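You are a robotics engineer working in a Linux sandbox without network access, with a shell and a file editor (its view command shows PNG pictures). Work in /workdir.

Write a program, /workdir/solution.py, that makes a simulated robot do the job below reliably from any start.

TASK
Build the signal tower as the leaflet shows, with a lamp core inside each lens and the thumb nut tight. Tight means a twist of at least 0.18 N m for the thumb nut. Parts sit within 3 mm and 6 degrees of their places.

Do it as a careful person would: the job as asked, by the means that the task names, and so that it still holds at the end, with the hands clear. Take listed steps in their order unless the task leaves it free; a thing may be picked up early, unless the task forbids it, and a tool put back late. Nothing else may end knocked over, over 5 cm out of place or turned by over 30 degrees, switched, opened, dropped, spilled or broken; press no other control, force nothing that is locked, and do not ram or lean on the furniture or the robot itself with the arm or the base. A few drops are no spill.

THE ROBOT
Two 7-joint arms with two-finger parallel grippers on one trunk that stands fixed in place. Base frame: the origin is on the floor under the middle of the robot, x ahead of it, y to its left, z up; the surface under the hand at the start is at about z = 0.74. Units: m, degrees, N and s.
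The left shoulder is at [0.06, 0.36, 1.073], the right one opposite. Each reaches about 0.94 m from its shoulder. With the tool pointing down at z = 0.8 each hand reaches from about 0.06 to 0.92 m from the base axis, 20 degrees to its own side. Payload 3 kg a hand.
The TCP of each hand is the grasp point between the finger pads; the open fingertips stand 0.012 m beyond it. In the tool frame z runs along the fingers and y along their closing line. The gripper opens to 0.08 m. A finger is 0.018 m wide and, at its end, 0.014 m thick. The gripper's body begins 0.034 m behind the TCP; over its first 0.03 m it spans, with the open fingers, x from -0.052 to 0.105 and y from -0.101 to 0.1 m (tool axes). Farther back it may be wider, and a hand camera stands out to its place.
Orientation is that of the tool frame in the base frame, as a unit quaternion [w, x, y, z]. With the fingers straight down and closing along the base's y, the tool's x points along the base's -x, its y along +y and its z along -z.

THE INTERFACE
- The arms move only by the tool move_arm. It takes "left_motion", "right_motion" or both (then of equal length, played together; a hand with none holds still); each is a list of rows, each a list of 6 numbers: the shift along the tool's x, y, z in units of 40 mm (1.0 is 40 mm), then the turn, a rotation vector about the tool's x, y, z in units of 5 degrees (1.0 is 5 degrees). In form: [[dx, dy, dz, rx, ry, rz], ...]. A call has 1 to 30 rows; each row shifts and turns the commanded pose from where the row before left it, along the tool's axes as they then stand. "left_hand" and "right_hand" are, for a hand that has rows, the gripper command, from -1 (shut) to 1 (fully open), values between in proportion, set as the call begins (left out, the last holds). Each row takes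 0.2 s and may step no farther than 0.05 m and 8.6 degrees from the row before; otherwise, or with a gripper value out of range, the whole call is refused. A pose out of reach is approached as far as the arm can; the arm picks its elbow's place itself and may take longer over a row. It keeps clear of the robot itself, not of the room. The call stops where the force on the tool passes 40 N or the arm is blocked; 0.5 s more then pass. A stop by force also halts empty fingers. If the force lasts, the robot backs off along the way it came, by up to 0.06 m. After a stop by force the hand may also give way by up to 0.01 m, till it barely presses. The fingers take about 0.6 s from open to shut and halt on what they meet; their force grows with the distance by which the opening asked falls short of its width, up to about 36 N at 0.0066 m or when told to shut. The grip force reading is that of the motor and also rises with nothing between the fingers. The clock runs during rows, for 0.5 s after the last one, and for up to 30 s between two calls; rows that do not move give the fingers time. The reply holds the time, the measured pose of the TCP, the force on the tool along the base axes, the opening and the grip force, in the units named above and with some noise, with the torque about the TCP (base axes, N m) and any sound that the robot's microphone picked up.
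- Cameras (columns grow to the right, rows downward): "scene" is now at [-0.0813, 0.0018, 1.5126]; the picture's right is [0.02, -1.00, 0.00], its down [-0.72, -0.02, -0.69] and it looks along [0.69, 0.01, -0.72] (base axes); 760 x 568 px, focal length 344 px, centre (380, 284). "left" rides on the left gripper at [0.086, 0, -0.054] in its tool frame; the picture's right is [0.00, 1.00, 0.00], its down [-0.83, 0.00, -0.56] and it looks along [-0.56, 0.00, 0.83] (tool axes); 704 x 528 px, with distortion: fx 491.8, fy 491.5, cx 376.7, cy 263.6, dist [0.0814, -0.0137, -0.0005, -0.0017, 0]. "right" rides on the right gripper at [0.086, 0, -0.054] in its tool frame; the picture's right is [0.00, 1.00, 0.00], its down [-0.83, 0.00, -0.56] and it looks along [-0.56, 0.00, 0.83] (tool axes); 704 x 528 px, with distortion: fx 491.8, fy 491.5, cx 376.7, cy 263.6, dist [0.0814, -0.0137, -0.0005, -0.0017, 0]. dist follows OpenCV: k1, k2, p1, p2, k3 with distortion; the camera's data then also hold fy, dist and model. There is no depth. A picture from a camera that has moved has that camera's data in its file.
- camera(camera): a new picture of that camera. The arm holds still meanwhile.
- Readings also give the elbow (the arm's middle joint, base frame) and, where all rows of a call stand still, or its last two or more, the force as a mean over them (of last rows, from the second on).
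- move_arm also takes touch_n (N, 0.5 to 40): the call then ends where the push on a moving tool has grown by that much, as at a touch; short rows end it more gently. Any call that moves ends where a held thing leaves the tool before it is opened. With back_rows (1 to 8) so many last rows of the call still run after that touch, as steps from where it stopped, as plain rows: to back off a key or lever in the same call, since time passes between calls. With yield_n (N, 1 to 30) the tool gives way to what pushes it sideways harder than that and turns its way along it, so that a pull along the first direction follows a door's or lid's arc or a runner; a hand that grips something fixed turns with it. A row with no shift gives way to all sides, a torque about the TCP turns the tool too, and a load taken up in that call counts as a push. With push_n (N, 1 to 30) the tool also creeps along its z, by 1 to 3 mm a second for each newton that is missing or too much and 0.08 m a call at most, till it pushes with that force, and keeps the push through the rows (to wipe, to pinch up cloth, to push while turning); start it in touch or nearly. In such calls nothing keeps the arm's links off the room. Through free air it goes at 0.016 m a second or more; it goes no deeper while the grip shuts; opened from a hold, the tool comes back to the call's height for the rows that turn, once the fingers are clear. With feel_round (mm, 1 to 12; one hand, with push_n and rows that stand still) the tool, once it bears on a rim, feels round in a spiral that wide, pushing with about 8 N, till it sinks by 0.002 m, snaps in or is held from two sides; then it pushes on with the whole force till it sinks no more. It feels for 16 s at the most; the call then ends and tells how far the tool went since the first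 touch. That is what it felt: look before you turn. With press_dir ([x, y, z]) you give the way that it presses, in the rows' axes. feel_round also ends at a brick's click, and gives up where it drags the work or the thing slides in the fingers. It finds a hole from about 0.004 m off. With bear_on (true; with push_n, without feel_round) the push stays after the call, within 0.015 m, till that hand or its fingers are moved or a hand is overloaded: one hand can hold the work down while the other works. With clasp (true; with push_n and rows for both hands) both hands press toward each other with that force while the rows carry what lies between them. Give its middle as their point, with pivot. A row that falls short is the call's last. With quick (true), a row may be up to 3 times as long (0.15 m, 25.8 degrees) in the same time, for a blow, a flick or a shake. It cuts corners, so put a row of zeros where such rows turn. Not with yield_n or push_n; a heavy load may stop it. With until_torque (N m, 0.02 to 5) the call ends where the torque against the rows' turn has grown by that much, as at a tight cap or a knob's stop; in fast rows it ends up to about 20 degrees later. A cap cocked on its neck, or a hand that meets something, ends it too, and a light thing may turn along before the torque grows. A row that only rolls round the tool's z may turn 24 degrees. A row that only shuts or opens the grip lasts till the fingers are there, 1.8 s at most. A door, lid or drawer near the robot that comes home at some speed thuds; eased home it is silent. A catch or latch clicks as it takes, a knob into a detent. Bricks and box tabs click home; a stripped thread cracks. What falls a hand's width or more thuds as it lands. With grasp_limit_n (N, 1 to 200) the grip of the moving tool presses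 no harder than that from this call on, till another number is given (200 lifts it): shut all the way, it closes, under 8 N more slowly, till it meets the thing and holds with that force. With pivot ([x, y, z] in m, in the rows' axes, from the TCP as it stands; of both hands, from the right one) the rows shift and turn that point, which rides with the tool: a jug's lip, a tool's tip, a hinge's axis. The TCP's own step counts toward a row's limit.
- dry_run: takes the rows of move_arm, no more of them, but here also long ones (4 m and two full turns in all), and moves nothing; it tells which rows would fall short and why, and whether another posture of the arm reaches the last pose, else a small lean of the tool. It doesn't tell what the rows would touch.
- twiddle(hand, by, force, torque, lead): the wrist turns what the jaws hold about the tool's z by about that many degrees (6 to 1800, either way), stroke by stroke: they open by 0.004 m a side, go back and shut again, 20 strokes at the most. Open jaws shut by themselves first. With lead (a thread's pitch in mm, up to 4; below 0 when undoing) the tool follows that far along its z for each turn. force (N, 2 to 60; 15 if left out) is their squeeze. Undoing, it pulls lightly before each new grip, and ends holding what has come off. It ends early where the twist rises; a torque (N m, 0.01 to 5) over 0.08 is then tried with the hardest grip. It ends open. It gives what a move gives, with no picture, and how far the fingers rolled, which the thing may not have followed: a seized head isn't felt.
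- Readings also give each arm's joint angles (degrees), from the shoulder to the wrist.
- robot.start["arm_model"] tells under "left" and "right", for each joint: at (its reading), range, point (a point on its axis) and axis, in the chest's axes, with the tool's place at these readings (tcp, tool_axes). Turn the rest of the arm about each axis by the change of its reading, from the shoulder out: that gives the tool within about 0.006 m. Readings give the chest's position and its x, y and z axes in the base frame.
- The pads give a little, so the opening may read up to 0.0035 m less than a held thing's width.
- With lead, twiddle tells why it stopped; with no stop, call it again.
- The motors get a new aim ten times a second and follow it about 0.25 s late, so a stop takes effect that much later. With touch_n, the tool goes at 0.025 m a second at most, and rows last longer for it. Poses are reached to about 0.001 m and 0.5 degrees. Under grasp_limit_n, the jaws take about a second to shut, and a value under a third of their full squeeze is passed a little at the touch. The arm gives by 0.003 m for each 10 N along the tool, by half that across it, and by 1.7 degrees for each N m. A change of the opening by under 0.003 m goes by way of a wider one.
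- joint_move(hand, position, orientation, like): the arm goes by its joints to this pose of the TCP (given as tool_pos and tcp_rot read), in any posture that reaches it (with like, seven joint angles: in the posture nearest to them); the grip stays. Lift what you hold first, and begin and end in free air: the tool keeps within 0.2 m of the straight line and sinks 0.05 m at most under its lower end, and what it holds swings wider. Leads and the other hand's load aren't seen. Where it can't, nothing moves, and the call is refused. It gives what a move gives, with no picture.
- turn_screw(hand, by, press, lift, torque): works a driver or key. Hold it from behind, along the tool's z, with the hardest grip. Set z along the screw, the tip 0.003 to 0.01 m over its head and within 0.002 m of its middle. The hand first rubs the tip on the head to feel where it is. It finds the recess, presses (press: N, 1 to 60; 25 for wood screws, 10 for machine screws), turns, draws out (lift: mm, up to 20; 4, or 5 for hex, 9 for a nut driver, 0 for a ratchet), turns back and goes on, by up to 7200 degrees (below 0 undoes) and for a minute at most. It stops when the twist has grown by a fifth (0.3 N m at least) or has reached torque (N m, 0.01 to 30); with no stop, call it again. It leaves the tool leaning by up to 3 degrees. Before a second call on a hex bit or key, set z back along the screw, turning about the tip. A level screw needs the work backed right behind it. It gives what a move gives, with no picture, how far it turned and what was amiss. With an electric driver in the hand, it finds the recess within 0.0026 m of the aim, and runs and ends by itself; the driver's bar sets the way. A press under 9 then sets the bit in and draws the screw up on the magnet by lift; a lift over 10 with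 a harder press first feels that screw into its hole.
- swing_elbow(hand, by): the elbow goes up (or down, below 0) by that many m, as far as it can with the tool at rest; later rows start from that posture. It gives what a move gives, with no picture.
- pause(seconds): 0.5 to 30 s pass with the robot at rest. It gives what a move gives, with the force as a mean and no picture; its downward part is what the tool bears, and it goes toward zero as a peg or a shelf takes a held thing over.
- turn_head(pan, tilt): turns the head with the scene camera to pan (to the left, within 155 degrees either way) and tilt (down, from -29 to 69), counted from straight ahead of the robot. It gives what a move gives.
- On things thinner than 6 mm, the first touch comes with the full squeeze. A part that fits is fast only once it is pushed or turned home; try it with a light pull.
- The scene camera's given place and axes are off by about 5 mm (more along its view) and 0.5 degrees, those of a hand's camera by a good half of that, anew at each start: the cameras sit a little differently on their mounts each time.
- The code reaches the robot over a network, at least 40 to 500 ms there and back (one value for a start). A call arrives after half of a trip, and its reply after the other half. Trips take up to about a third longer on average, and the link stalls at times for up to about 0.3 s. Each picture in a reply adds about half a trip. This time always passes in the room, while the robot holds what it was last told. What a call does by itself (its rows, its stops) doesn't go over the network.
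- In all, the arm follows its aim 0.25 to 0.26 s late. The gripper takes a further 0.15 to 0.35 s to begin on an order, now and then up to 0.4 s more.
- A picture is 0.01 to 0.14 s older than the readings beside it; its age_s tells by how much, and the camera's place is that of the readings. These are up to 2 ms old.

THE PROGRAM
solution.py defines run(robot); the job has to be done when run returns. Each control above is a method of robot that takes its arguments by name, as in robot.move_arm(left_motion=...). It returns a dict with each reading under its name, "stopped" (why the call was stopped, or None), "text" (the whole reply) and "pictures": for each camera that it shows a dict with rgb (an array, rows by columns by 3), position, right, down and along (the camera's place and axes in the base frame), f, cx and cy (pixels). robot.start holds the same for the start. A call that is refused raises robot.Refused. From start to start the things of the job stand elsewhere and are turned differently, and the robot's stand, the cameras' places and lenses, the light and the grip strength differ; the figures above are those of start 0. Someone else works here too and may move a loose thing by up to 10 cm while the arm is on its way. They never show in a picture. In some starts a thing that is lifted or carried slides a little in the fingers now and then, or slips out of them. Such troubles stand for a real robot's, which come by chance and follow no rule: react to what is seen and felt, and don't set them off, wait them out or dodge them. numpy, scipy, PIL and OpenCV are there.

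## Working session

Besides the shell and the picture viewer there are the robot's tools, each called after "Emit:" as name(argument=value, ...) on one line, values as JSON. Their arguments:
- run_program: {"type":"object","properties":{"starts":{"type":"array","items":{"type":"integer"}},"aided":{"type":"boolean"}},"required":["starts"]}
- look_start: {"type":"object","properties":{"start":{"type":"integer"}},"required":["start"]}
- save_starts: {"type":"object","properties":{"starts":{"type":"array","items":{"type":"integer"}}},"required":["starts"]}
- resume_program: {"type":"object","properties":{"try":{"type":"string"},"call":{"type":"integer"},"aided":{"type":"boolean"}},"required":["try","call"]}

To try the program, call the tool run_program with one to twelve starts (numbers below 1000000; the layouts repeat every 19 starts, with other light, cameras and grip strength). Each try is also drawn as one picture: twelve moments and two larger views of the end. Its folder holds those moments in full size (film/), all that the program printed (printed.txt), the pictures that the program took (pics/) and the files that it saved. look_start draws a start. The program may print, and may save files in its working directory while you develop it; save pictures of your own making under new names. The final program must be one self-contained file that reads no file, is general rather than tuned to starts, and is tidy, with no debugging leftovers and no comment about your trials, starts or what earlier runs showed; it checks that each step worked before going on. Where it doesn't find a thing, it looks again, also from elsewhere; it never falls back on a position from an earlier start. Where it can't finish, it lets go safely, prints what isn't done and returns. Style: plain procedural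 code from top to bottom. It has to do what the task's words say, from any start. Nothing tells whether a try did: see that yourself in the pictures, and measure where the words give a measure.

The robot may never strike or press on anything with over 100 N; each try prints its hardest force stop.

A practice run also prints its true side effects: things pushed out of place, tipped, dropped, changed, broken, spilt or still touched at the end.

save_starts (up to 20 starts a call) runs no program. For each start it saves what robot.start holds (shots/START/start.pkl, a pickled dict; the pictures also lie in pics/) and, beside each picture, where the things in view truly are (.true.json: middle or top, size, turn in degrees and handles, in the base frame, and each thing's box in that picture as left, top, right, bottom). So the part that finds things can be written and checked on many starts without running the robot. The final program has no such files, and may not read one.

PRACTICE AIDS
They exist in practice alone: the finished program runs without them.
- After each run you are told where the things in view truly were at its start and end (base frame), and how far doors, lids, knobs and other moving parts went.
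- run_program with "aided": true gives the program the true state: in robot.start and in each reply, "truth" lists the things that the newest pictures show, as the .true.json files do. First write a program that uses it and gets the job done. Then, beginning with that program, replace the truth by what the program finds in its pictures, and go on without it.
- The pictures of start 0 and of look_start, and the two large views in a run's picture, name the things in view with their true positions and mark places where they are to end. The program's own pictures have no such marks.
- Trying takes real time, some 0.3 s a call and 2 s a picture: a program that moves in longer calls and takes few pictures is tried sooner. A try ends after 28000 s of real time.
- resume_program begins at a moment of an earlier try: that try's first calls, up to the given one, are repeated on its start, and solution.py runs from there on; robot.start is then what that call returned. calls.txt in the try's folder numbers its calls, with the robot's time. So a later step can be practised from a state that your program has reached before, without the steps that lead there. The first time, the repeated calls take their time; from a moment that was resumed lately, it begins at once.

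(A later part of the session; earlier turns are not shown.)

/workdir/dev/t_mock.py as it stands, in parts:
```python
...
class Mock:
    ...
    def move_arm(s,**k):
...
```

```bash
cd /workdir; cat src/90_run.py src/35_plan.py; cat dev/trace.py; cat /tmp/replay.py
```

```text
# ---------------------------------------------------------------- the job

def let_go(job):
    """Stands a held part on the table, opens the hands and lifts them."""
    if job["held"]:
        name, hand, cloud = job["held"]["name"], job["held"]["hand"], obstacles(job)
        lean = lean_of(job["held"]["pose"][1].T)
        for spot in free_spots(job, cloud):
            grip = best_grip(job, hand, name, spot, lean, cloud, EASY)
            if grip:
                put_down(job, grip["heading"], spot)
                break
        else:
            shift_by(job, hand, UP * (job["table"] - height_of(job, hand)), touch_n=3)
    for hand in job["out"]:
        gripping = job["now"][hand + "_grasp_force"] > 4
        set_grip(job, hand, max(0.02, job["now"][hand + "_finger_gap"]) + 0.018 * gripping)
        shift_by(job, hand, UP * max(0.0, safe_level(job) - height_of(job, hand)))


def place_part(job, name, seat, heading):
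    """Puts the held part on the tower; returns whether it is then seen at its home."""
    hand = job["held"]["hand"]
    job["begun"] = True
    if name.endswith("lens"):
        seat_lens(job, heading, seat)
    else:
        thread_part(job, heading, seat)
    if name == "thumb nut":
        tighten_nut(job, hand, seat)
    return glance(job, hand, name, seat)


def try_again(job, name, seat, attempt):
    """Finds out what has become of a part and goes on from there; returns whether it is then at its home."""
    let_go(job)
    on_tower, home = inspect(job, name, seat) if job["begun"] else (False, False)
    if on_tower and name == "thumb nut":
        hand, heading = hand_for_tower(job, name, seat, 0)
        travel(job, hand, job["foot"][hand] + (ROD_TOP + 0.02) * UP, tool_axes(heading, 0), opening_for(name))
        tighten_nut(job, hand, seat)
        return glance(job, hand, name, seat)
    if on_tower and (home or not name.endswith("lens")):
        return home
    if on_tower:
        return place_part(job, name, seat, retake_lens(job, name, seat))
    look_around(job, attempt)
    return place_part(job, name, seat, fetch(job, name))


def add_part(job, name, seat):
    """Does one step of the leaflet, with further attempts where it fails."""
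    job["begun"] = False
    for attempt in range(8):
        try:
            if try_again(job, name, seat, attempt - 1) if attempt else place_part(job, name, seat, fetch(job, name)):
                return
        except Exception as trouble:
            blame(trouble)  #D
            print("Step %d, %s: %s" % (job["step"] + 1, name, trouble))
    raise Trouble("the %s could not be put in place" % name)


def get_ready(job):
    """Finds the base, measures the cameras against it and surveys the table."""
    for attempt in range(3):
        try:
            views = overview(job, attempt)
            find_base(job, [view for _, view in views])
            for hand in HANDS:
                calibrate(job, hand, [view for owner, view in views if owner == hand])
            survey(job, [remount(view, job["mount"][hand]) for hand, view in views])
            return
        except Exception as trouble:
            blame(trouble)  #D
            print("Getting ready:", trouble)
    raise Trouble("the base could not be measured")


def build(job):
    for name, seat in STEPS[job["step"]:]:
        checkpoint(job, job["step"])  #D
        add_part(job, name, seat)
        job["step"] += 1
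        job["stack"] = stack_height(job["step"])
        if job["step"] < len(STEPS):
            attempt_to(job, restore_leaflet)


def attempt_to(job, action):
    """Does something, and reports it if that fails."""
    try:
        action(job)
    except Exception as trouble:
        blame(trouble)  #D
        print("Not done:", trouble)


def new_job(robot):
    return {"robot": robot, "now": robot.start, "arm_model": robot.start["arm_model"],
            "chest": np.array(robot.start["chest position"]), "mount": {hand: np.zeros(6) for hand in HANDS},
            "foot": {}, "table": TABLE_Z, "tower": None, "step": 0, "stack": stack_height(0), "loose": [],
            "surroundings": np.zeros((0, 3)), "leaflet": [], "leaflet home": [], "failed": [], "out": set(),
            "held": None}


def finish(job):
    for action in build, let_go, restore_leaflet, clear_hands:
        attempt_to(job, action)


def run(robot):
    job = new_job(robot)
    attempt_to(job, get_ready)
    if job["loose"]:
        finish(job)
    left = [name for name, _ in STEPS[job["step"]:]]
    print("Still to be fitted: " + ", ".join(left) if left else "The signal tower is built and its nut is tight.")
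    print(" " * 2100)  #D


# ---------------------------------------------------------------- choosing how to hold a part

def opening_for(name, aside=0.0):
    return min(0.08, size_of(name)[0] + 0.018 + 2 * abs(aside))


def lowest_grip(name, lean, roll=0):
    """How low over the table the tool can get."""
    up, boxes = tool_axes(0, lean, abs(roll))[2], hand_boxes(opening_for(name))
    depths = boxes[:, 3:] @ np.abs(up) - boxes[:, :3] @ up
    return max(depths[0] + 2.5, depths[1:].max() + 4) * MM


def grip_height(name, lean, roll=0):
    """The tool's height that grips an upright part level with its top, or as low as the hand can get."""
    return max(min(size_of(name)[1], 0.024), lowest_grip(name, lean, roll))


def grip_pose(name, place, heading, lean, aside=0.0, roll=0):
    """The tool's pose for a grip. From aside, the shutting fingers draw the part to their middle."""
    offset = [-0.006 * (lean == LENS_LEAN), aside - 0.009 * np.sin(np.radians(roll)), grip_height(name, lean, roll)]
    return place + turn("z", heading) @ offset, tool_axes(heading, lean, roll)


def has_failed(job, hand, place, axes):
    """Whether much the same pose has run into something before."""
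    return any(hand == other and np.linalg.norm(place - at) < 0.015 and np.trace(axes.T @ turned) > 2.9
               for other, at, turned in job["failed"])


def crossing_cost(job, hand, place):
    """What it counts against a hand that a place lies near the other hand."""
    return 1000 * max(0.0, 0.3 - np.linalg.norm((parking_place(job, other_hand(hand)) - place)[:2]))


def best_grip(job, hand, name, place, lean, cloud, limit=np.inf, styles=((0.0, 0),)):
    """The best way to hold a part at a place with this lean, or None if each costs more than limit.

    Each style says how far aside of the part the tool is and by how much it is rolled."""
    options, near = [], around(cloud, place + 0.05 * UP, 0.19)
    easiest = bearing(job, hand, place) + (lean <= 20) * (135 if hand == "left" else 225)
    across = crossing_cost(job, hand, place)
    for heading, (aside, roll) in product(range(0, 360, 10), styles):
        cost = across + 0.1 * abs(wrapped(heading - easiest)) + 25 * (aside != 0) + 70 * (roll != 0)
        pose = grip_pose(name, place, heading, lean, aside, roll)
        if cost < limit and in_reach(job, hand, *pose) and not has_failed(job, hand, *pose):
            room = hand_clearance(near, *pose, opening_for(name, aside))
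            if room > 0.004:
                options.append((cost + crowding(room), heading, aside, roll))
    best = None
    for cost, heading, aside, roll in sorted(options):
        pose = grip_pose(name, place, heading, lean, aside, roll)
        if cost < limit:
            cost += stance(job, hand, cloud, *pose)[0]
        if cost < limit:
            best, limit = {"cost": cost, "hand": hand, "name": name, "pose": pose, "heading": heading, "lean": lean,
                           "aside": aside, "roll": roll}, cost
    return best


def leans_for(name):
    """The leans at which a part can be put on the rod."""
    if name.endswith("lens"):
        return (LENS_LEAN,)
    return (0,) if name == "thumb nut" else (0, 15, -15, 30, 45)


def plan_direct(job, part, name):
    """The best way to take a part to the rod in one go, or None."""
    best, cloud, beside_rod = None, obstacles(job, but=part), obstacles(job, but=part, tower=False)
    seat = next(seat for kind, seat in STEPS[job["step"]:] if kind == name)
    goal = job["tower"] + UP * (seat if name.endswith("lens") else max(seat, ROD_TOP - 0.055))
    for lean, hand in product(leans_for(name), HANDS):
        cost = (abs(lean) * 1.2 * (lean != LENS_LEAN) + 10 * (hand not in job["out"])
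                + 40 * np.linalg.norm(part["place"] - shoulder_of(job, hand)))
        limit = (best["cost"] if best else np.inf) - cost
        grip = limit > 0 and best_grip(job, hand, name, part["place"], lean, cloud, limit)
        end = grip and best_grip(job, hand, name, goal, lean, beside_rod, limit - grip["cost"])
        if end:
            best = {**grip, "cost": cost + grip["cost"] + end["cost"], "part": part, "goal heading": end["heading"]}
    return best


def any_grip(job, part, name, limit=np.inf):
    """The best of all grips on a part, whether or not it serves at the rod, or None."""
    best, cloud, (width, height) = None, obstacles(job, but=part), size_of(name)
    spare = (0.08 - width) / 2 - 0.004
    for lean, hand in product((0, 10, -10, 20, -20, 30, -30, 45, LENS_LEAN), HANDS):
        cost = 80 + 0.6 * abs(lean)
        styles = [(aside, roll) for aside, roll in ((0.0, 0), (spare, 0), (-spare, 0), (0.0, 24), (0.0, -24))
                  if grip_height(name, lean, roll) < height + 0.005 and (width < 0.03 or not roll)]
        grip = best_grip(job, hand, name, part["place"], lean, cloud, limit - cost, styles)
        if grip:
            limit = cost + grip["cost"]
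            best = {**grip, "cost": limit, "part": part}
    return best


def free_spots(job, cloud):
    """Some roomy spots on the table near the tower, the best first."""
    spots, chosen = job["spots"][::13], []
    room = cKDTree(cloud[:, :2]).query(spots[:, :2])[0].clip(max=0.15)
    merit = room - 0.25 * np.linalg.norm(spots - (job["tower"] - [0.08, 0, 0]), axis=1)
    for _ in range(12):
        chosen.append(spots[merit.argmax()])
        merit[np.linalg.norm(spots - chosen[-1], axis=1) < 0.05] = -np.inf
    return chosen


def stack_height(step):
    return max([0.04] + [seat + size_of(name)[1] for name, seat in STEPS[:step]])


def last_step(name):
    return max(step for step, (kind, _) in enumerate(STEPS) if kind == name)


def at_its_turn(job, part, name):
    """The job as it will stand, at the latest, when this part is needed."""
    step = last_step(name)
    others = [other for other in job["loose"] if other is not part and last_step(other["name"]) > step]
    return {**job, "step": step, "stack": stack_height(step), "loose": others + [part], "leaflet": job["leaflet home"]}


def plan_detour(job, part, name, limit=np.inf):
    """A way to move a part to a free spot from which it can later go to the rod in one go, or None."""
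    grip = any_grip(job, part, name, limit)
    cloud = obstacles({**job, "leaflet": job["leaflet"] + job["leaflet home"]}, but=part)
    for spot in free_spots(job, cloud) if grip else []:
        moved = {**part, "place": spot}
        others = [other for other in job["loose"] if other is not part]
        end = best_grip(job, grip["hand"], name, spot, grip["lean"], cloud, EASY, [(0.0, grip["roll"] / 2)])
        onward = end and plan_direct(at_its_turn({**job, "loose": others}, moved, name), moved, name)
        if onward and onward["cost"] < EASY:
            return {**grip, "goal heading": end["heading"], "spot": spot}
    return None


def leaflet_push(job, shift):
    """The hand, and its first and last pose, to slide the leaflet to its left by shift; None if no hand can."""
    (place, axes), side, height = job["leaflet"][0], -np.sign(shift), 0.16
    touch = place + axes @ [height / LEAFLET_SLOPE - 0.005, side * (LEAFLET[1] / 2 + 0.0135), height]
    poses = [(touch + along * axes[:, 1], axes @ tool_axes(180, -30)) for along in (0.018 * side, shift)]
    cloud = obstacles({**job, "leaflet": []})
    room = min(hand_clearance(cloud, *pose, 0.0) for pose in poses)
    for hand in HANDS[::int(side)]:
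        if room > 0.01 and all(stance(job, hand, cloud, *pose)[0] < EASY for pose in poses):
            return hand, *poses
    return None


def plan_clearing(job, part, name, limit):
    """A plan to slide the leaflet away from a part that it hems in, or None."""
    for (place, axes), (home, _) in zip(job["leaflet"], job["leaflet home"]):
        along = (part["place"] - home) @ axes[:, 1]
        shift = -0.1 * np.sign(along) - (place - home) @ axes[:, 1]
        slid = {**job, "leaflet": [(place + shift * axes[:, 1], axes)]}
        blocked = under_leaflet(slid, job["surroundings"], -0.012).any() or any(
            under_leaflet(slid, other["place"], size_of(other["name"])[0] / 2 + 0.004) for other in job["loose"])
        useful = abs(along) > 0.12 and abs(shift) > 0.02
        if useful and not blocked and leaflet_push(job, shift) and leaflet_push(slid, -shift):
            grip = any_grip(slid, part, name, limit - 120)
            return grip and {**grip, "cost": grip["cost"] + 120, "slide": shift}
    return None


def cost_of(plan):
    return plan["cost"] if plan else np.inf


def plan_part(job, part, name):
    """The best of the direct way, a detour and making room first, or None."""
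    plan = plan_direct(job, part, name)
    if cost_of(plan) > EASY:
        plan = plan_detour(job, part, name, cost_of(plan) - 50) or plan
    if cost_of(plan) > EASY:
        plan = plan_clearing(job, part, name, cost_of(plan)) or plan
    return plan


def plan_ahead(job):
    """A plan for a part that is easier to get at now than it will be at its turn, or None."""
    for part in job["loose"]:
        name = part["name"]
        if not part["known"] or part["tilt"] or part.get("handy") or last_step(name) <= job["step"]:
            continue
        later = cost_of(plan_part(at_its_turn(job, part, name), part, name))
        part["handy"] = later < EASY
        if not part["handy"]:
            plan = plan_part(job, part, name) if name == STEPS[job["step"]][0] else plan_detour(job, part, name)
            if cost_of(plan) < later - 50:
                return plan
    return None


def candidates(job, name):
    """The upright loose parts that are most likely of this kind, and those that may be."""
    parts = [part for part in job["loose"]
             if part["scores"].get(name, 0) > max(part["scores"].values()) - 0.25 and not part["tilt"]]
    sure = [part["name"] == name and part["known"] for part in parts]
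    return [[part for part, flag in zip(parts, sure) if flag == wanted] for wanted in (True, False)]


def plan_for(job, parts, name):
    """The best plan to bring one of these parts nearer to the rod, or None."""
    direct = min((plan_direct(job, part, name) for part in parts), key=cost_of, default=None)
    if cost_of(direct) < EASY:
        return direct
    return min((plan_part(job, part, name) for part in parts), key=cost_of, default=None)


def pose_cost(job, hand, cloud, pose, opening):
    room = hand_clearance(around(cloud, pose[0], 0.22), *pose, opening) if in_reach(job, hand, *pose) else 0.0
    if room < 0.004 or has_failed(job, hand, *pose):
        return np.inf
    return crowding(room) + stance(job, hand, cloud, *pose)[0] + crossing_cost(job, hand, pose[0])


def fallen_grip(job, part, righting):
    """The best grip on a fallen part, or None. For righting it, the camera has to be toward its top."""
    name, cloud, best = part["name"], obstacles(job, but=part), None
    stride = 20 if part["tilt"] == 180 else 90 if not righting else 360 if name in ONE_WAY_UP else 180
    leans = (RIGHTING_LEAN,) if righting else (0, 15, -15, 30, -30, 45)
    for hand, angle, lean in product(HANDS, range(0, 360, stride), leans):
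        heading, by_ends = part["heading"] + angle, part["tilt"] == 90 and angle % 180 == 90
        place, axes = grip_pose(name, part["place"], heading, lean)
        if part["tilt"] == 90:
            place = part["place"] + turn("z", heading) @ [0.008 * righting, 0, size_of(name)[0] / 2 + 0.0065]
        cost = pose_cost(job, hand, cloud, (place, axes), opening_for(name)) + 30 * by_ends
        if cost < cost_of(best):
            best = {"cost": cost, "hand": hand, "name": name, "pose": (place, axes), "heading": heading, "lean": lean,
                    "aside": 0.0, "roll": 0, "part": part, "angle": angle, "by ends": by_ends}
    return best


def plan_righting(job):
    """A plan to turn a fallen part toward upright, or else to move it to where that can be done, or None."""
    for part, righting in product([part for part in job["loose"] if part["tilt"]], (True, False)):
        name, grip, cloud = part["name"], fallen_grip(job, part, righting), obstacles(job, but=part)
        for spot, heading in product(free_spots(job, cloud) if grip else [], range(0, 360, 30)):
            lean, moved = grip["lean"], {**part, "place": spot, "heading": heading - grip["angle"]}
            if righting:
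                lean = 78 if name in DISCS else 50
                moved.update(tilt=0 if name in DISCS else part["tilt"] - 90, heading=heading)
            release = spot + UP * lowest_grip(name, lean), tool_axes(heading, lean)
            after = {**job, "loose": [moved if other is part else other for other in job["loose"]]}
            if pose_cost(job, grip["hand"], cloud, release, 0.08) < 80 and (
                    not moved["tilt"] or cost_of(fallen_grip(after, moved, True)) < 120):
                return {**grip, "release": release}
    return None


def plan_unblocking(job, name):
    """A plan to move away a neighbour that keeps the hands from a part of this kind, or None."""
    for part in [part for part in known_parts(job) if part["name"] == name]:
        near = [other for other in known_parts(job) if other is not part and not other["tilt"]
                and np.linalg.norm(other["place"] - part["place"]) < 0.14]
        near.sort(key=lambda other: np.linalg.norm(other["place"] - part["place"]))
        for gone in [[other] for other in near] + [near] * (len(near) > 1):
            freed = {**job, "loose": [other for other in job["loose"] if all(other is not one for one in gone)]}
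            if fallen_grip(freed, part, False) if part["tilt"] else plan_part(freed, part, name):
                plan = next(filter(None, (plan_detour(job, other, other["name"]) for other in gone)), None)
                if plan:
                    return plan
    return None


LAST = []


def trace(job, what, data):
    if job is None:
        job = LAST[0]
    LAST[:] = [job]
    now = job["now"]
    if what in ("move_arm", "twiddle", "pause", "joint_move", "swing_elbow"):
        hands = [h for h in HANDS if h + "_motion" in data or data.get("hand") == h] or list(job["out"])[:1] or ["left"]
        h = hands[0]; p, R = tool_pose(job, h)
        extra = {k: (round(v, 3) if isinstance(v, float) else v) for k, v in data.items() if not k.endswith("motion")}
        heard = [l for l in now["text"].split("\n") if not l.startswith(("left joints", "right joints", "left_", "right_", "time", "chest", "head", "stopped"))]
        print("  %6.1f %s %s n=%d p=%s hd=%.0f ln=%.1f gap=%.1f F=%s T=%s q=%s %s %s %s" % (now["time"], what[:4], h[0], len(data.get(h + "_motion", [])), np.round(p * 1000, 1).tolist(),
              np.degrees(np.arctan2(R[0, 1], -R[1, 1])), np.degrees(np.arctan2(R[2, 0], -R[2, 2])), now[h + "_finger_gap"] * 1000, now[h + "_contact_force"], now[h + "_torque"][2],
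              np.round(now[h + "_joint angles"]).astype(int).tolist(), extra or "", ("STOP " + now["stopped"][:110]) if now["stopped"] else "", heard or ""))
    else:
        print("%6.1f %s %s" % (now["time"], what.upper(), " ".join("%s=%s" % (k, np.round(v, 3).tolist() if isinstance(v, (np.ndarray, float)) else v) for k, v in data.items() if k != "part")))


def checkpoint(job, index):
    import pickle
    print("===== step", index, STEPS[index][0])
    pickle.dump({k: v for k, v in job.items() if k not in ("robot", "now")}, open("job%02d.pkl" % index, "wb"))


def blame(trouble):
    import traceback
    if not isinstance(trouble, Trouble):
        print("UNEXPECTED", traceback.format_exc())
exec(open('/workdir/dev/lib.py').read())
def trace(job,w,d):
    print('   ',w,{k:(np.round(v,2).tolist() if isinstance(v,(np.ndarray,float)) else v) for k,v in d.items()})
ims=[]
for run,pa,pb in (('025_start2001','068','072'),('025_start2008','072','076')):
    P=f'runs/{run}/pics/'
    views=[loadview(P+n+'_right.png') for n in ('004','009','029','033','038')]
    tower=np.array([0.648,0.125,0.74])
    views=[v for v in views if in_picture(v,project(v,tower),40)]
    mount,foot,q=fit_mount(views,tower); print(run,mount,foot,q)
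    axes=tool_axes(110,62)
    pose0=grip_pose('green lens',np.zeros(3),110,62)
    job={'held':{'name':'green lens','hand':'right','pose':(axes.T@(-pose0[0])*[1,0,1],tool_axes(0,62,0).T),'gap':0.049},'foot':{'right':foot},'stack':stack_height(1)}
    for n in pa,pb:
        v=loadview(P+n+'_right.png',mount)
        print(n,'tool',v['tool'][0],'lean',lean_of(v['tool'][1]))
        ok=measure_held(job,v); f=sight_rod(job,'right',v)
        at,ax=v['tool']; pose=(at+ax@job['held']['pose'][0],ax@job['held']['pose'][1])
        print('  lens at',pose[0]-foot,'axis',pose[1][:,2])
        g=holding_pose(job,110,f+0.041*UP); print('  goal',g[0],'lean',lean_of(g[1]),'cam to rod',(g[0]+g[1]@CAMERA_AT-foot))
        ims.append(draw(v,[('green lens',pose)]))
sheet(ims,2)
```

```bash
cd /workdir; awk '{d=$2-p; p=$2; printf "%s:%s%.1f ", $1, substr($4,1,1), d; if (NR%20==0) printf "| t=%s\n", $2}' runs/028_start3007/calls.txt
```

```text
1:m1.8 2:c0.4 3:m2.3 4:c0.4 5:m2.6 6:c0.4 7:m2.7 8:c0.4 9:m4.5 10:m3.2 11:m1.5 12:c0.5 13:m4.3 14:m1.5 15:c0.4 16:m7.4 17:m1.9 18:m1.6 19:c0.4 20:m6.0 | t=44.2
21:m4.4 22:m1.5 23:c0.4 24:m4.2 25:m1.5 26:c0.5 27:m7.4 28:m1.9 29:m1.6 30:c0.4 31:m33.8 32:m3.9 33:m2.3 34:c0.5 35:m1.6 36:m2.7 37:m1.3 38:m1.3 39:m1.7 40:m5.0 | t=122.1
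41:c0.4 42:m1.8 43:m3.3 44:m1.5 45:m1.3 46:c0.4 47:m9.0 48:m4.6 49:m8.0 50:c0.4 51:m3.1 52:m1.4 53:m2.0 54:m3.4 55:c0.4 56:m1.6 57:m7.3 58:c0.4 59:m2.3 60:m1.2 | t=175.9
61:m1.4 62:m1.3 63:m1.5 64:m1.3 65:m1.3 66:m1.3 67:c0.4 68:m13.7 69:m1.1 70:m2.4 71:c0.4 72:m3.2 73:m1.3 74:m2.2 75:m3.5 76:c0.5 77:m1.8 78:m1.4 79:m1.3 80:m1.2 | t=218.4
81:m2.7 82:m1.7 83:m1.4 84:c0.4 85:m11.2 86:m4.5 87:m2.3 88:c0.4 89:m1.7 90:m2.6 91:m1.3 92:m1.5 93:m3.7 94:c0.5 95:m2.1 96:m1.3 97:m1.3 98:m1.4 99:m3.3 100:m1.5 | t=265.2
101:m1.4 102:c0.4 103:m2.4 104:m1.5 105:m3.5 106:m1.5 107:c0.4 108:m4.3 109:m1.5 110:c0.4 111:m10.5 112:m2.3 113:c0.4 114:m1.6 115:m2.7 116:m2.2 117:m7.1 118:m2.7 119:c0.4 120:m1.7 | t=314.1
121:m1.3 122:m5.7 123:c0.4 124:m1.7 125:m1.3 126:m1.3 127:m1.3 128:m1.7 129:m1.5 130:m1.3 131:m1.3 132:c0.5 133:m9.4 134:m2.3 135:c0.4 136:m3.2 137:m1.3 138:m2.2 139:m4.3 140:c0.4 | t=356.9
141:m1.9 142:m1.3 143:m3.0 144:m1.5 145:m1.3 146:c0.5 147:m17.5 148:m8.1 149:c0.4 150:m3.2 151:m1.4 152:m1.4 153:m5.4 154:m2.3 155:m2.5 156:m1.5 157:m1.5 158:m10.1 159:m4.9 160:m2.4 | t=429.0
161:c0.4 162:m1.7 163:m2.6 164:m1.3 165:m1.9 166:m3.8 167:c0.4 168:m2.4 169:m1.3 170:m2.4 171:m1.5 172:m1.4 173:c0.4 174:m9.3 175:m2.4 176:c0.4 177:m3.0 178:m2.0 179:m7.0 180:m2.1 | t=476.7
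181:c0.4 182:m1.7 183:m4.2 184:c0.4 185:m1.9 186:m1.3 187:m1.5 188:m1.5 189:m1.4 190:m1.3 191:c0.4 192:m8.7 193:m5.7 194:m2.3 195:c0.4 196:m1.6 197:m2.7 198:m1.3 199:m2.0 200:m3.7 | t=521.1
201:c0.4 202:m1.8 203:m1.4 204:m1.3 205:m1.3 206:m3.6 207:m1.5 208:m1.3 209:c0.4 210:m8.3 211:m3.7 212:j1.5 213:m4.6 214:m6.0 215:m1.3 216:m5.4 217:m2.7 218:c0.4 219:m2.8 220:c0.4 | t=571.2
221:m2.7 222:c0.4 223:m2.6 224:c0.4 225:m6.8 226:m5.8 227:m8.4 228:c0.4 229:m3.2 230:m2.3 231:m7.0 232:m3.5 233:c0.4 234:m1.9 235:m1.3 236:m1.2 237:m2.5 238:m1.5 239:m1.3 240:c0.4 | t=625.2
241:m5.3 242:m3.7 243:j1.4 244:m4.5 245:m5.7 246:m1.3 247:m4.9 248:m2.5 249:c0.5 250:m2.8 251:c0.4 252:m2.7 253:c0.4 254:m2.7 255:c0.4 256:m6.0 257:m5.0 258:m2.3 259:c0.4 260:m1.6 | t=679.7
261:m2.7 262:m1.3 263:m1.3 264:m1.3 265:m1.7 266:m3.9 267:m1.5 268:c0.4 269:m2.0 270:m1.7 271:m1.6 272:c0.4 273:m2.0 274:t66.1 275:c0.4 276:m5.2 277:t66.3 278:c0.4 279:m5.0 280:m1.5 | t=846.4
281:m1.1 282:m1.2 283:m1.1 284:m1.1 285:m1.1 286:m1.1 287:m1.1 288:m1.2 289:m1.1 290:m1.2 291:m1.2 292:m1.1 293:m1.1 294:m1.1 295:m1.1 296:m1.6 297:m1.5 298:c0.5 299:m4.9 300:m2.0 | t=873.8
301:m1.1 302:m1.1 303:m1.1 304:m1.2 305:m1.1 306:m1.1 307:m1.2 308:m1.1 309:m1.1 310:m1.1 311:m1.2 312:m1.1 313:m1.1 314:m1.1 315:m1.1 316:m1.6 317:m1.5 318:c0.3 319:m4.2 320:m1.3 | t=899.5
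321:m1.4 322:m2.0 323:m1.1 324:m1.1 325:m1.1 326:m1.1 327:m1.2 328:m1.1 329:m1.1 330:m1.2 331:m1.1 332:m1.2 333:m1.1 334:m1.2 335:m1.0 336:m1.2 337:m1.1 338:m1.6 339:m1.5 340:c0.5 | t=923.4
341:m4.1 342:m1.6 343:m1.1 344:m1.1 345:m1.1 346:m1.2 347:m1.1 348:m1.1 349:m1.1 350:m1.8 351:m1.1 352:m1.2 353:m1.1 354:m1.1 355:m1.2 356:m1.1 357:m1.3 358:m1.5 359:m2.7 360:c0.4 | t=951.4
361:m4.2 362:m1.3 363:m1.5 364:m1.2 365:m1.1 366:m1.1 367:m1.1 368:m1.2 369:m1.1 370:m1.1 371:m1.1 372:m1.1 373:m1.1 374:m1.1 375:m1.2 376:m1.1 377:m1.1 378:m1.1 379:m1.6 380:m1.5 | t=978.3
381:c0.5 382:m4.3 383:m2.0 384:m1.1 385:m1.1 386:m1.1 387:m1.1 388:m1.1 389:m1.2 390:m1.1 391:m1.1 392:m1.2 393:m1.1 394:m1.1 395:m1.2 396:m1.1 397:m1.1 398:m1.2 399:m1.5 400:m1.5 | t=1005.0
401:c0.4 402:m4.5 403:m1.3 404:m2.0 405:m1.2 406:m1.1 407:m1.2 408:m1.1 409:m1.1 410:m1.1 411:m1.2 412:m1.1 413:m1.1 414:m1.1 415:m1.1 416:m1.1 417:m1.1 418:m1.1 419:m1.1 420:m1.5 | t=1031.5
421:m1.6 422:c0.4 423:m4.4 424:m1.3 425:m2.2 426:m1.1 427:m1.1 428:m1.2 429:m1.0 430:m1.2 431:m1.1 432:m1.1 433:m1.1 434:m1.1 435:m1.2 436:m1.1 437:m1.1 438:m1.1 439:m1.2 440:m1.1 | t=1058.2
441:m1.5 442:m1.3 443:c0.5 444:m4.2 445:m1.3 446:m1.3 447:m1.3 448:c0.4 449:m1.4 450:m1.3 451:m4.5 
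```

```bash
cd /workdir; cat dev/x_nut2.py; echo ------; cat dev/nutlog.sh; echo -----; for d in runs/028_*; do echo -n "$d: "; awk '/twiddle/{t=NR} {a[NR]=$4} END{c=0; for(i=t;i<=NR;i++) if(a[i]=="camera") c++; print "last twiddle",t,"calls",NR,"wrings",c-2}' $d/calls.txt; done; grep -h "WRUNG" runs/026_*/printed.txt | cut -c1-200 | head -30
```

```text
def yaw_now(job, hand, label):
    r = job["robot"].camera(camera=hand)
    y = [(t["yaw"], t.get("middle", t.get("pos"))) for t in r.get("truth", []) if t["name"] == "thumb nut"]
    print("@@", label, [a for a, _ in y], "grip", job["now"][hand + "_grasp_force"], "T", job["now"][hand + "_torque"][2], "t", job["now"]["time"], y and y[0][1])

_wring = wring_nut
def wring_nut(job, hand):
    yaw_now(job, hand, "wring")
    return _wring(job, hand)

_tighten = tighten_nut
def tighten_nut(job, hand, seat):
    _tighten(job, hand, seat)
    yaw_now(job, hand, "done")
    for mode in ("long", "quick", "mid", "slow") * 3:
        face_nut(job, hand, seat)
        set_grip(job, hand, 0, 200)
        yaw_now(job, hand, "gripped")
        if mode == "long":
            roll_tool(job, hand, 22, 6)
        elif mode == "mid":
            roll_tool(job, hand, 4, 30)
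        elif mode == "slow":
            roll_tool(job, hand, 1, 30)
        else:
            try:
                command(job, "move_arm", quick=True, **{hand + "_motion": [[0, 0, 0, 0, 0, 12]] * 2})
            except Exception as e:
                print("@@ refused", e)
                command(job, "move_arm", quick=True, **{hand + "_motion": [[0, 0, 0, 0, 0, 5.1]] * 5})
        yaw_now(job, hand, mode)
        set_grip(job, hand, 0.043)
    roll_tool(job, hand, 0.1, 1)
    set_grip(job, hand, 0, 200)
    for k in range(22):
        roll_tool(job, hand, -3); yaw_now(job, hand, "undo")
    set_grip(job, hand, 0.043)
------
#!/bin/bash
sed -n '/===== step 10/,$p' runs/$1/printed.txt | sed -n '/THREADED/,$p' | grep -E "twid|until_torque|NUT|Step|SEAT" | python3 -c "
import sys,re
last=[]
for l in sys.stdin:
    if 'until_torque' in l:
        m=re.search(r'hd=(\S+).*T=(\S+)',l); last.append(m.group(2)+('S' if 'STOP' in l else '')); hd=m.group(1); continue
    if last: print('      twist:',' '.join(last),'hd',hd); last=[]
    if 'twid' in l:
        print('  ',l.split()[0],'twid',re.search(r'p=\[(.*?)\]',l).group(1).split(',')[2],re.search(r\"'by': (\S+)\",l).group(1)[:18], l[l.find('STOP'):][:150] if 'STOP' in l else l[l.find('[\'fing'):].strip())
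    else: print(l.strip()[:100])
"
-----
runs/028_start3001: last twiddle 222 calls 282 wrings 3
runs/028_start3002: last twiddle 251 calls 401 wrings 7
runs/028_start3003: last twiddle 230 calls 286 wrings 3
runs/028_start3004: last twiddle 234 calls 374 wrings 7
runs/028_start3005: last twiddle 259 calls 321 wrings 3
runs/028_start3006: last twiddle 289 calls 324 wrings 2
runs/028_start3007: last twiddle 277 calls 451 wrings 8
runs/028_start3008: last twiddle 260 calls 331 wrings 4
runs/028_start3009: last twiddle 328 calls 477 wrings 7
runs/028_start3010: last twiddle 235 calls 274 wrings 2
runs/028_start3011: last twiddle 348 calls 404 wrings 3
runs/028_start3012: last twiddle 250 calls 305 wrings 3
 791.0 WRUNG twists=[0.02, 0.01, -0.04, 0.01, 0.04, 0.01, 0.03, 0.01, -0.04, -0.02, -0.02, -0.02, -0.01, -0.03, 0.02]
 817.6 WRUNG twists=[0.07, 0.07, 0.1, 0.12, 0.06, 0.12, 0.07, 0.09, 0.12, 0.14, 0.11, 0.21, 0.17, 0.1, 0.16]
 844.5 WRUNG twists=[0.17, 0.15, 0.13, 0.08, 0.05, 0.05, 0.09, 0.2, 0.25, 0.19, 0.16, 0.18, 0.13, 0.1, 0.09]
 866.6 WRUNG twists=[0.19, 0.2, 0.22, 0.25, 0.2, 0.14, 0.11, 0.13, 0.08, 0.09, 0.05, 0.22, 0.38]
 663.0 WRUNG twists=[0.03, 0.02, 0.0, 0.0, 0.04, 0.0, 0.01, 0.01, -0.04, 0.06, -0.01, 0.01, -0.02, 0.03, 0.02]
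 689.5 WRUNG twists=[0.1, 0.11, 0.12, 0.09, 0.14, 0.18, 0.18, 0.12, 0.1, 0.14, 0.13, 0.12, 0.13, 0.15, 0.15]
 705.3 WRUNG twists=[0.21, 0.17, 0.12, 0.12, 0.34, 0.39]
 695.0 WRUNG twists=[0.01, -0.02, -0.01, -0.01, 0.0, 0.0, -0.03, -0.02, 0.01, -0.06, 0.0, -0.05, 0.04, 0.02, -0.04]
 719.8 WRUNG twists=[0.11, 0.02, -0.01, 0.09, 0.15, 0.07, 0.1, 0.1, 0.13, 0.14, 0.12, 0.13, 0.12, 0.12, 0.17]
 736.2 WRUNG twists=[0.15, 0.12, 0.13, 0.01, 0.02, 0.06, 0.13, 0.35, 0.23]
 604.2 WRUNG twists=[0.11, 0.12, 0.11, 0.07, 0.04, 0.15, 0.25, 0.27, 0.16, 0.15, 0.25, 0.26, 0.26, 0.3]
 589.4 WRUNG twists=[0.08, 0.09, 0.15, 0.14, 0.06, 0.2, 0.11, 0.08, 0.08, 0.04, 0.04, 0.14, 0.13, 0.17, 0.16]
 611.1 WRUNG twists=[0.16, 0.18, 0.1, 0.04, 0.03, 0.24, 0.25, 0.14, 0.21, 0.11, 0.13, 0.13, 0.13, 0.09, 0.04]
 632.3 WRUNG twists=[0.15, 0.17, 0.1, 0.06, 0.11, -0.02, 0.28, 0.23, 0.24, 0.18, 0.19, 0.17, 0.19, 0.13, 0.15]
 652.9 WRUNG twists=[0.2, 0.15, 0.12, 0.14, 0.07, 0.03, 0.04, 0.18, 0.2, 0.27, 0.19, 0.15, 0.21, 0.17, 0.11]
 695.6 WRUNG twists=[-0.03, 0.04, 0.03, -0.02, 0.01, 0.0, -0.01, -0.02, 0.02, 0.0, -0.01, 0.07, 0.07, 0.07, 0.06]
 717.9 WRUNG twists=[0.19, 0.12, 0.09, 0.16, 0.15, 0.11, 0.12, 0.16, 0.23, 0.13, 0.2, 0.1, 0.22, 0.21, 0.22]
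 731.5 WRUNG twists=[0.22, 0.19, 0.18, 0.13, -0.02, 0.25, 0.32]
 689.3 WRUNG twists=[0.02, -0.01, -0.04, -0.03, 0.03, 0.02, -0.05, 0.01, -0.06, 0.0, 0.0, 0.01, 0.02, 0.07, 0.07]
 719.8 WRUNG twists=[0.15, 0.18, 0.17, 0.02, 0.19, 0.15, 0.13, 0.24, 0.12, 0.13, 0.23, 0.18, 0.15, 0.16, 0.13]
 742.2 WRUNG twists=[0.19, 0.23, 0.11, 0.12, 0.09, 0.05, 0.01, -0.02, 0.16, 0.32, 0.27]
 851.6 WRUNG twists=[-0.04, 0.0, -0.02, 0.04, -0.01, 0.01, 0.0, -0.04, -0.01, -0.01, 0.02, -0.01, -0.02, -0.01, 0.01]
 882.1 WRUNG twists=[0.1, 0.11, 0.09, 0.09, 0.11, 0.06, 0.12, 0.11, 0.1, 0.07, 0.05, 0.0, -0.03, 0.1, 0.14]
 911.5 WRUNG twists=[0.1, 0.12, 0.06, 0.08, 0.05, 0.02, 0.0, 0.15, 0.21, 0.15, 0.15, 0.15, 0.15, 0.07, 0.09]
 940.3 WRUNG twists=[0.16, 0.18, 0.16, 0.13, 0.13, 0.17, 0.1, 0.09, 0.0, 0.07, 0.09, 0.16, 0.14, 0.18, 0.13]
 972.7 WRUNG twists=[0.02, 0.02, 0.03, 0.1, 0.11, 0.09, 0.15, 0.07, 0.03, 0.01, 0.02, -0.02, -0.04, 0.17, 0.19]
1003.4 WRUNG twists=[0.08, -0.01, 0.01, 0.0, 0.18, 0.17, 0.19, 0.12, 0.14, 0.07, 0.03, 0.07, 0.01, -0.07, 0.14]
1032.2 WRUNG twists=[0.1, 0.08, 0.01, 0.0, 0.14, 0.2, 0.23, 0.17, 0.12, 0.1, 0.06, 0.06, 0.06, 0.01, -0.07]
1061.3 WRUNG twists=[0.08, 0.09, 0.0, 0.01, -0.12, 0.09, 0.18, 0.13, 0.13, 0.13, 0.12, 0.09, 0.0, 0.04, -0.08]
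1094.4 WRUNG twists=[0.07, 0.14, 0.11, 0.0, -0.02, -0.05, 0.19, 0.15, 0.17, 0.15, 0.04, 0.16, 0.08, 0.11, 0.01]
```

```bash
cd /workdir; cat > dev/p_undo.py <<'EOF'
import numpy as np
def run(robot):
    s = robot.start
    print(s["text"])
    hands = [h for h in ("left", "right") if abs(s[h + "_finger_gap"] - 0.043) < 0.004 and s[h + "_tool_pos"][2] < 0.94]
    if not hands:
        return
    hand = hands[0]
    def yaw():
        r = robot.camera(camera=hand)
        return [t["yaw"] for t in r.get("truth", []) if t["name"] == "thumb nut"]
    print("yaw", yaw())
    r = robot.move_arm(grasp_limit_n=200, **{hand + "_motion": [[0.0] * 6], hand + "_hand": -1})
    print("grip", r[hand + "_grasp_force"], yaw())
    for k in range(24):
        r = robot.move_arm(**{hand + "_motion": [[0, 0, 0, 0, 0, 0.4]]})
        t = [r[hand + "_torque"][2]] + [robot.pause(seconds=0.5)[hand + "_torque"][2] for _ in range(1)]
        print("on", t, r[hand + "_contact_force"], yaw(), r["stopped"] or "")
    robot.move_arm(**{hand + "_motion": [[0.0] * 6], hand + "_hand": 0.1})
EOF
cp dev/p_undo.py solution.py
```

```text
(no output)
```

Emit:
resume_program(try="028_start3007", call=273, aided=true)

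```text
start 3007: the program ran to its end; ended at 691 s after 0 calls; force stops 0; side effects: none; picture: runs/029_start3007/film.png
truly, at the start (base frame, m): lamp core middle [0.611, -0.039, 0.752], turned -33.0 degrees; green lens middle [0.69, -0.055, 0.755], turned -58.0 degrees; divider disc middle [0.524, -0.178, 0.747], turned 27.0 degrees; lamp core middle [0.729, 0.046, 0.752], turned -65.0 degrees; orange lens middle [0.521, 0.232, 0.755], turned -13.0 degrees; divider disc middle [0.522, 0.065, 0.747], turned 61.0 degrees; lamp core middle [0.709, 0.184, 0.752], turned -116.0 degrees; red lens middle [0.612, -0.262, 0.755], turned -39.0 degrees; buzzer middle [0.638, -0.146, 0.752], turned -88.0 degrees; top cover middle [0.874, 0.285, 0.747], turned -106.0 degrees; thumb nut middle [0.68, 0.117, 0.748], turned 69.0 degrees; leaflet middle [0.869, 0.025, 0.883], turned -90.0 degrees
truly, at the end (base frame, m): lamp core middle [0.648, 0.026, 0.827], turned -64.0 degrees; green lens middle [0.648, 0.025, 0.79], turned -38.0 degrees; lamp core middle [0.649, 0.025, 0.865], turned -175.0 degrees; orange lens middle [0.648, 0.025, 0.828], turned 137.0 degrees; divider disc middle [0.648, 0.025, 0.809], turned 40.0 degrees; lamp core middle [0.648, 0.025, 0.79], turned 165.0 degrees; red lens middle [0.648, 0.025, 0.865], turned 141.0 degrees; buzzer middle [0.649, 0.025, 0.89], turned -59.0 degrees; top cover middle [0.647, 0.025, 0.909], turned 134.0 degrees; thumb nut middle [0.648, 0.025, 0.93], turned 110.0 degrees; leaflet middle [0.87, 0.023, 0.883], turned -90.0 degrees; grey t-shirt middle [0.515, -0.592, 0.75]; black plug middle [0.683, 0.417, 0.747], turned -90.0 degrees
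time: 690.5
left_tool_pos: [0.6471, 0.0261, 0.9435]
left_tcp_rot: [-0.001, 0.575, 0.818, -0.001]
left_contact_force: [0.0, 0.5, -0.8]
left_mean force: [0.16, -0.35, -0.29]
left_torque: [0.01, 0.03, 0.0]
left_finger_gap: 0.0434
left_grasp_force: 0.1
left_joint angles: [7.1, 32.4, 26.5, 95.6, -16.6, 56.0, -30.7]
left_elbow: [0.2848, 0.2968, 1.3001]
right_tool_pos: [0.4516, -0.4487, 1.0798]
right_tcp_rot: [-0.003, 0.001, 1.0, -0.001]
right_contact_force: [-0.5, 0.1, 0.1]
right_mean force: [0.28, -0.05, -0.03]
right_torque: [0.0, 0.04, -0.05]
right_finger_gap: 0.0799
right_grasp_force: 0.0
right_joint angles: [-6.5, -26.0, -5.7, 143.6, -3.0, 62.6, -10.2]
right_elbow: [-0.0069, -0.3622, 1.3944]
left joints allow a turn about the tool's z of: [200.0, -160.0]
chest position: [0.0, 0.0, 1.0732]
chest axes: [[1.0, 0.0, 0.0], [0.0, 1.0, 0.0], [0.0, 0.0, 1.0]]
head pan, tilt: [2.1, 46.7]
```

```bash
cat /workdir/runs/029_start3007/calls.txt | tail -3
```

```text
271 688.1 s move_arm
272 688.5 s camera
273 690.5 s move_arm
```

Emit:
resume_program(try="028_start3007", call=446, aided=true)

```text
start 3007: the program ran to its end; ended at 1140 s after 76 calls; force stops 0; side effects: none; picture: runs/030_start3007/film.png
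truly, at the start (base frame, m): lamp core middle [0.611, -0.039, 0.752], turned -33.0 degrees; green lens middle [0.69, -0.055, 0.755], turned -58.0 degrees; divider disc middle [0.524, -0.178, 0.747], turned 27.0 degrees; lamp core middle [0.729, 0.046, 0.752], turned -65.0 degrees; orange lens middle [0.521, 0.232, 0.755], turned -13.0 degrees; divider disc middle [0.522, 0.065, 0.747], turned 61.0 degrees; lamp core middle [0.709, 0.184, 0.752], turned -116.0 degrees; red lens middle [0.612, -0.262, 0.755], turned -39.0 degrees; buzzer middle [0.638, -0.146, 0.752], turned -88.0 degrees; top cover middle [0.874, 0.285, 0.747], turned -106.0 degrees; thumb nut middle [0.68, 0.117, 0.748], turned 69.0 degrees; leaflet middle [0.869, 0.025, 0.883], turned -90.0 degrees
truly, at the end (base frame, m): green lens middle [0.648, 0.025, 0.79], turned -38.0 degrees; divider disc middle [0.648, 0.025, 0.846], turned 46.0 degrees; orange lens middle [0.648, 0.025, 0.828], turned 131.0 degrees; divider disc middle [0.648, 0.025, 0.809], turned 40.0 degrees; red lens middle [0.648, 0.025, 0.865], turned 124.0 degrees; buzzer middle [0.648, 0.025, 0.89], turned -82.0 degrees; top cover middle [0.647, 0.025, 0.909], turned 112.0 degrees; thumb nut middle [0.648, 0.025, 0.924], turned -19.0 degrees; leaflet middle [0.87, 0.023, 0.883], turned -90.0 degrees; grey t-shirt middle [0.515, -0.592, 0.75]; black plug middle [0.683, 0.417, 0.747], turned -90.0 degrees
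time: 1058.3
left_tool_pos: [0.6475, 0.0238, 0.9393]
left_tcp_rot: [-0.011, 0.8, 0.6, 0.002]
left_contact_force: [-0.1, 0.5, -0.9]
left_torque: [0.02, -0.05, -0.03]
left_finger_gap: 0.0428
left_grasp_force: 0.1
left_joint angles: [11.7, 32.6, 21.6, 94.4, -14.4, 56.9, -67.8]
left_elbow: [0.2841, 0.2826, 1.2956]
right_tool_pos: [0.4517, -0.4485, 1.0799]
right_tcp_rot: [-0.003, 0.001, 1.0, -0.001]
right_contact_force: [0.3, 0.8, 0.3]
right_torque: [-0.02, 0.0, 0.0]
right_finger_gap: 0.0799
right_grasp_force: 0.1
right_joint angles: [-6.5, -26.0, -5.7, 143.6, -3.0, 62.6, -10.2]
right_elbow: [-0.0053, -0.3612, 1.3927]
left joints allow a turn about the tool's z of: [160.0, -200.0]
chest position: [0.0, 0.0, 1.0732]
chest axes: [[1.0, 0.0, 0.0], [0.0, 1.0, 0.0], [0.0, 0.0, 1.0]]
head pan, tilt: [2.1, 46.7]
yaw [-16.0]
grip 22.5 [-16.0]
on [0.14, 0.0] [-1.0, 0.0, -0.2] [-16.0] 
on [0.12, 0.06] [-1.4, 0.2, -0.1] [-16.0] 
on [0.08, 0.03] [-4.4, 1.4, 0.9] [-16.0] 
on [0.09, -0.03] [0.1, 0.1, -0.3] [-16.0] 
on [-0.01, -0.07] [-2.3, -1.8, 0.2] [-16.0] 
on [0.02, -0.09] [-0.5, -2.1, 0.0] [-16.0] 
on [0.13, 0.03] [0.8, -0.4, 0.6] [-16.0] 
on [0.14, 0.11] [-4.8, 0.3, 1.7] [-16.0] 
on [0.2, 0.11] [-2.0, 0.1, 2.4] [-16.0] 
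on [0.22, 0.12] [-3.3, 1.7, 4.1] [-17.0] 
on [0.16, 0.12] [-3.8, 1.1, 1.7] [-17.0] 
on [0.17, 0.14] [-4.4, 1.8, 2.2] [-18.0] 
on [0.1, 0.1] [-4.8, 1.6, 0.7] [-18.0] 
on [0.15, 0.07] [-3.6, 1.1, -0.4] [-18.0] 
on [0.15, 0.08] [-3.2, 1.3, 0.4] [-18.0] 
on [0.13, 0.12] [-2.2, 3.5, -0.6] [-18.0] 
on [0.12, 0.05] [-3.2, 2.8, 0.8] [-18.0] 
on [0.09, 0.03] [-4.5, 3.5, 0.2] [-19.0] 
on [0.11, 0.02] [-3.8, 1.9, 1.0] [-19.0] 
on [0.04, 0.01] [-2.6, 4.2, 0.2] [-19.0] 
on [0.02, -0.02] [-5.0, 4.8, 0.6] [-18.0] 
on [0.05, -0.03] [-4.0, 3.6, -0.3] [-18.0] 
on [0.09, 0.08] [-4.0, 3.8, -0.8] [-18.0] 
on [0.09, 0.12] [-5.7, 3.7, 0.2] [-19.0]
```

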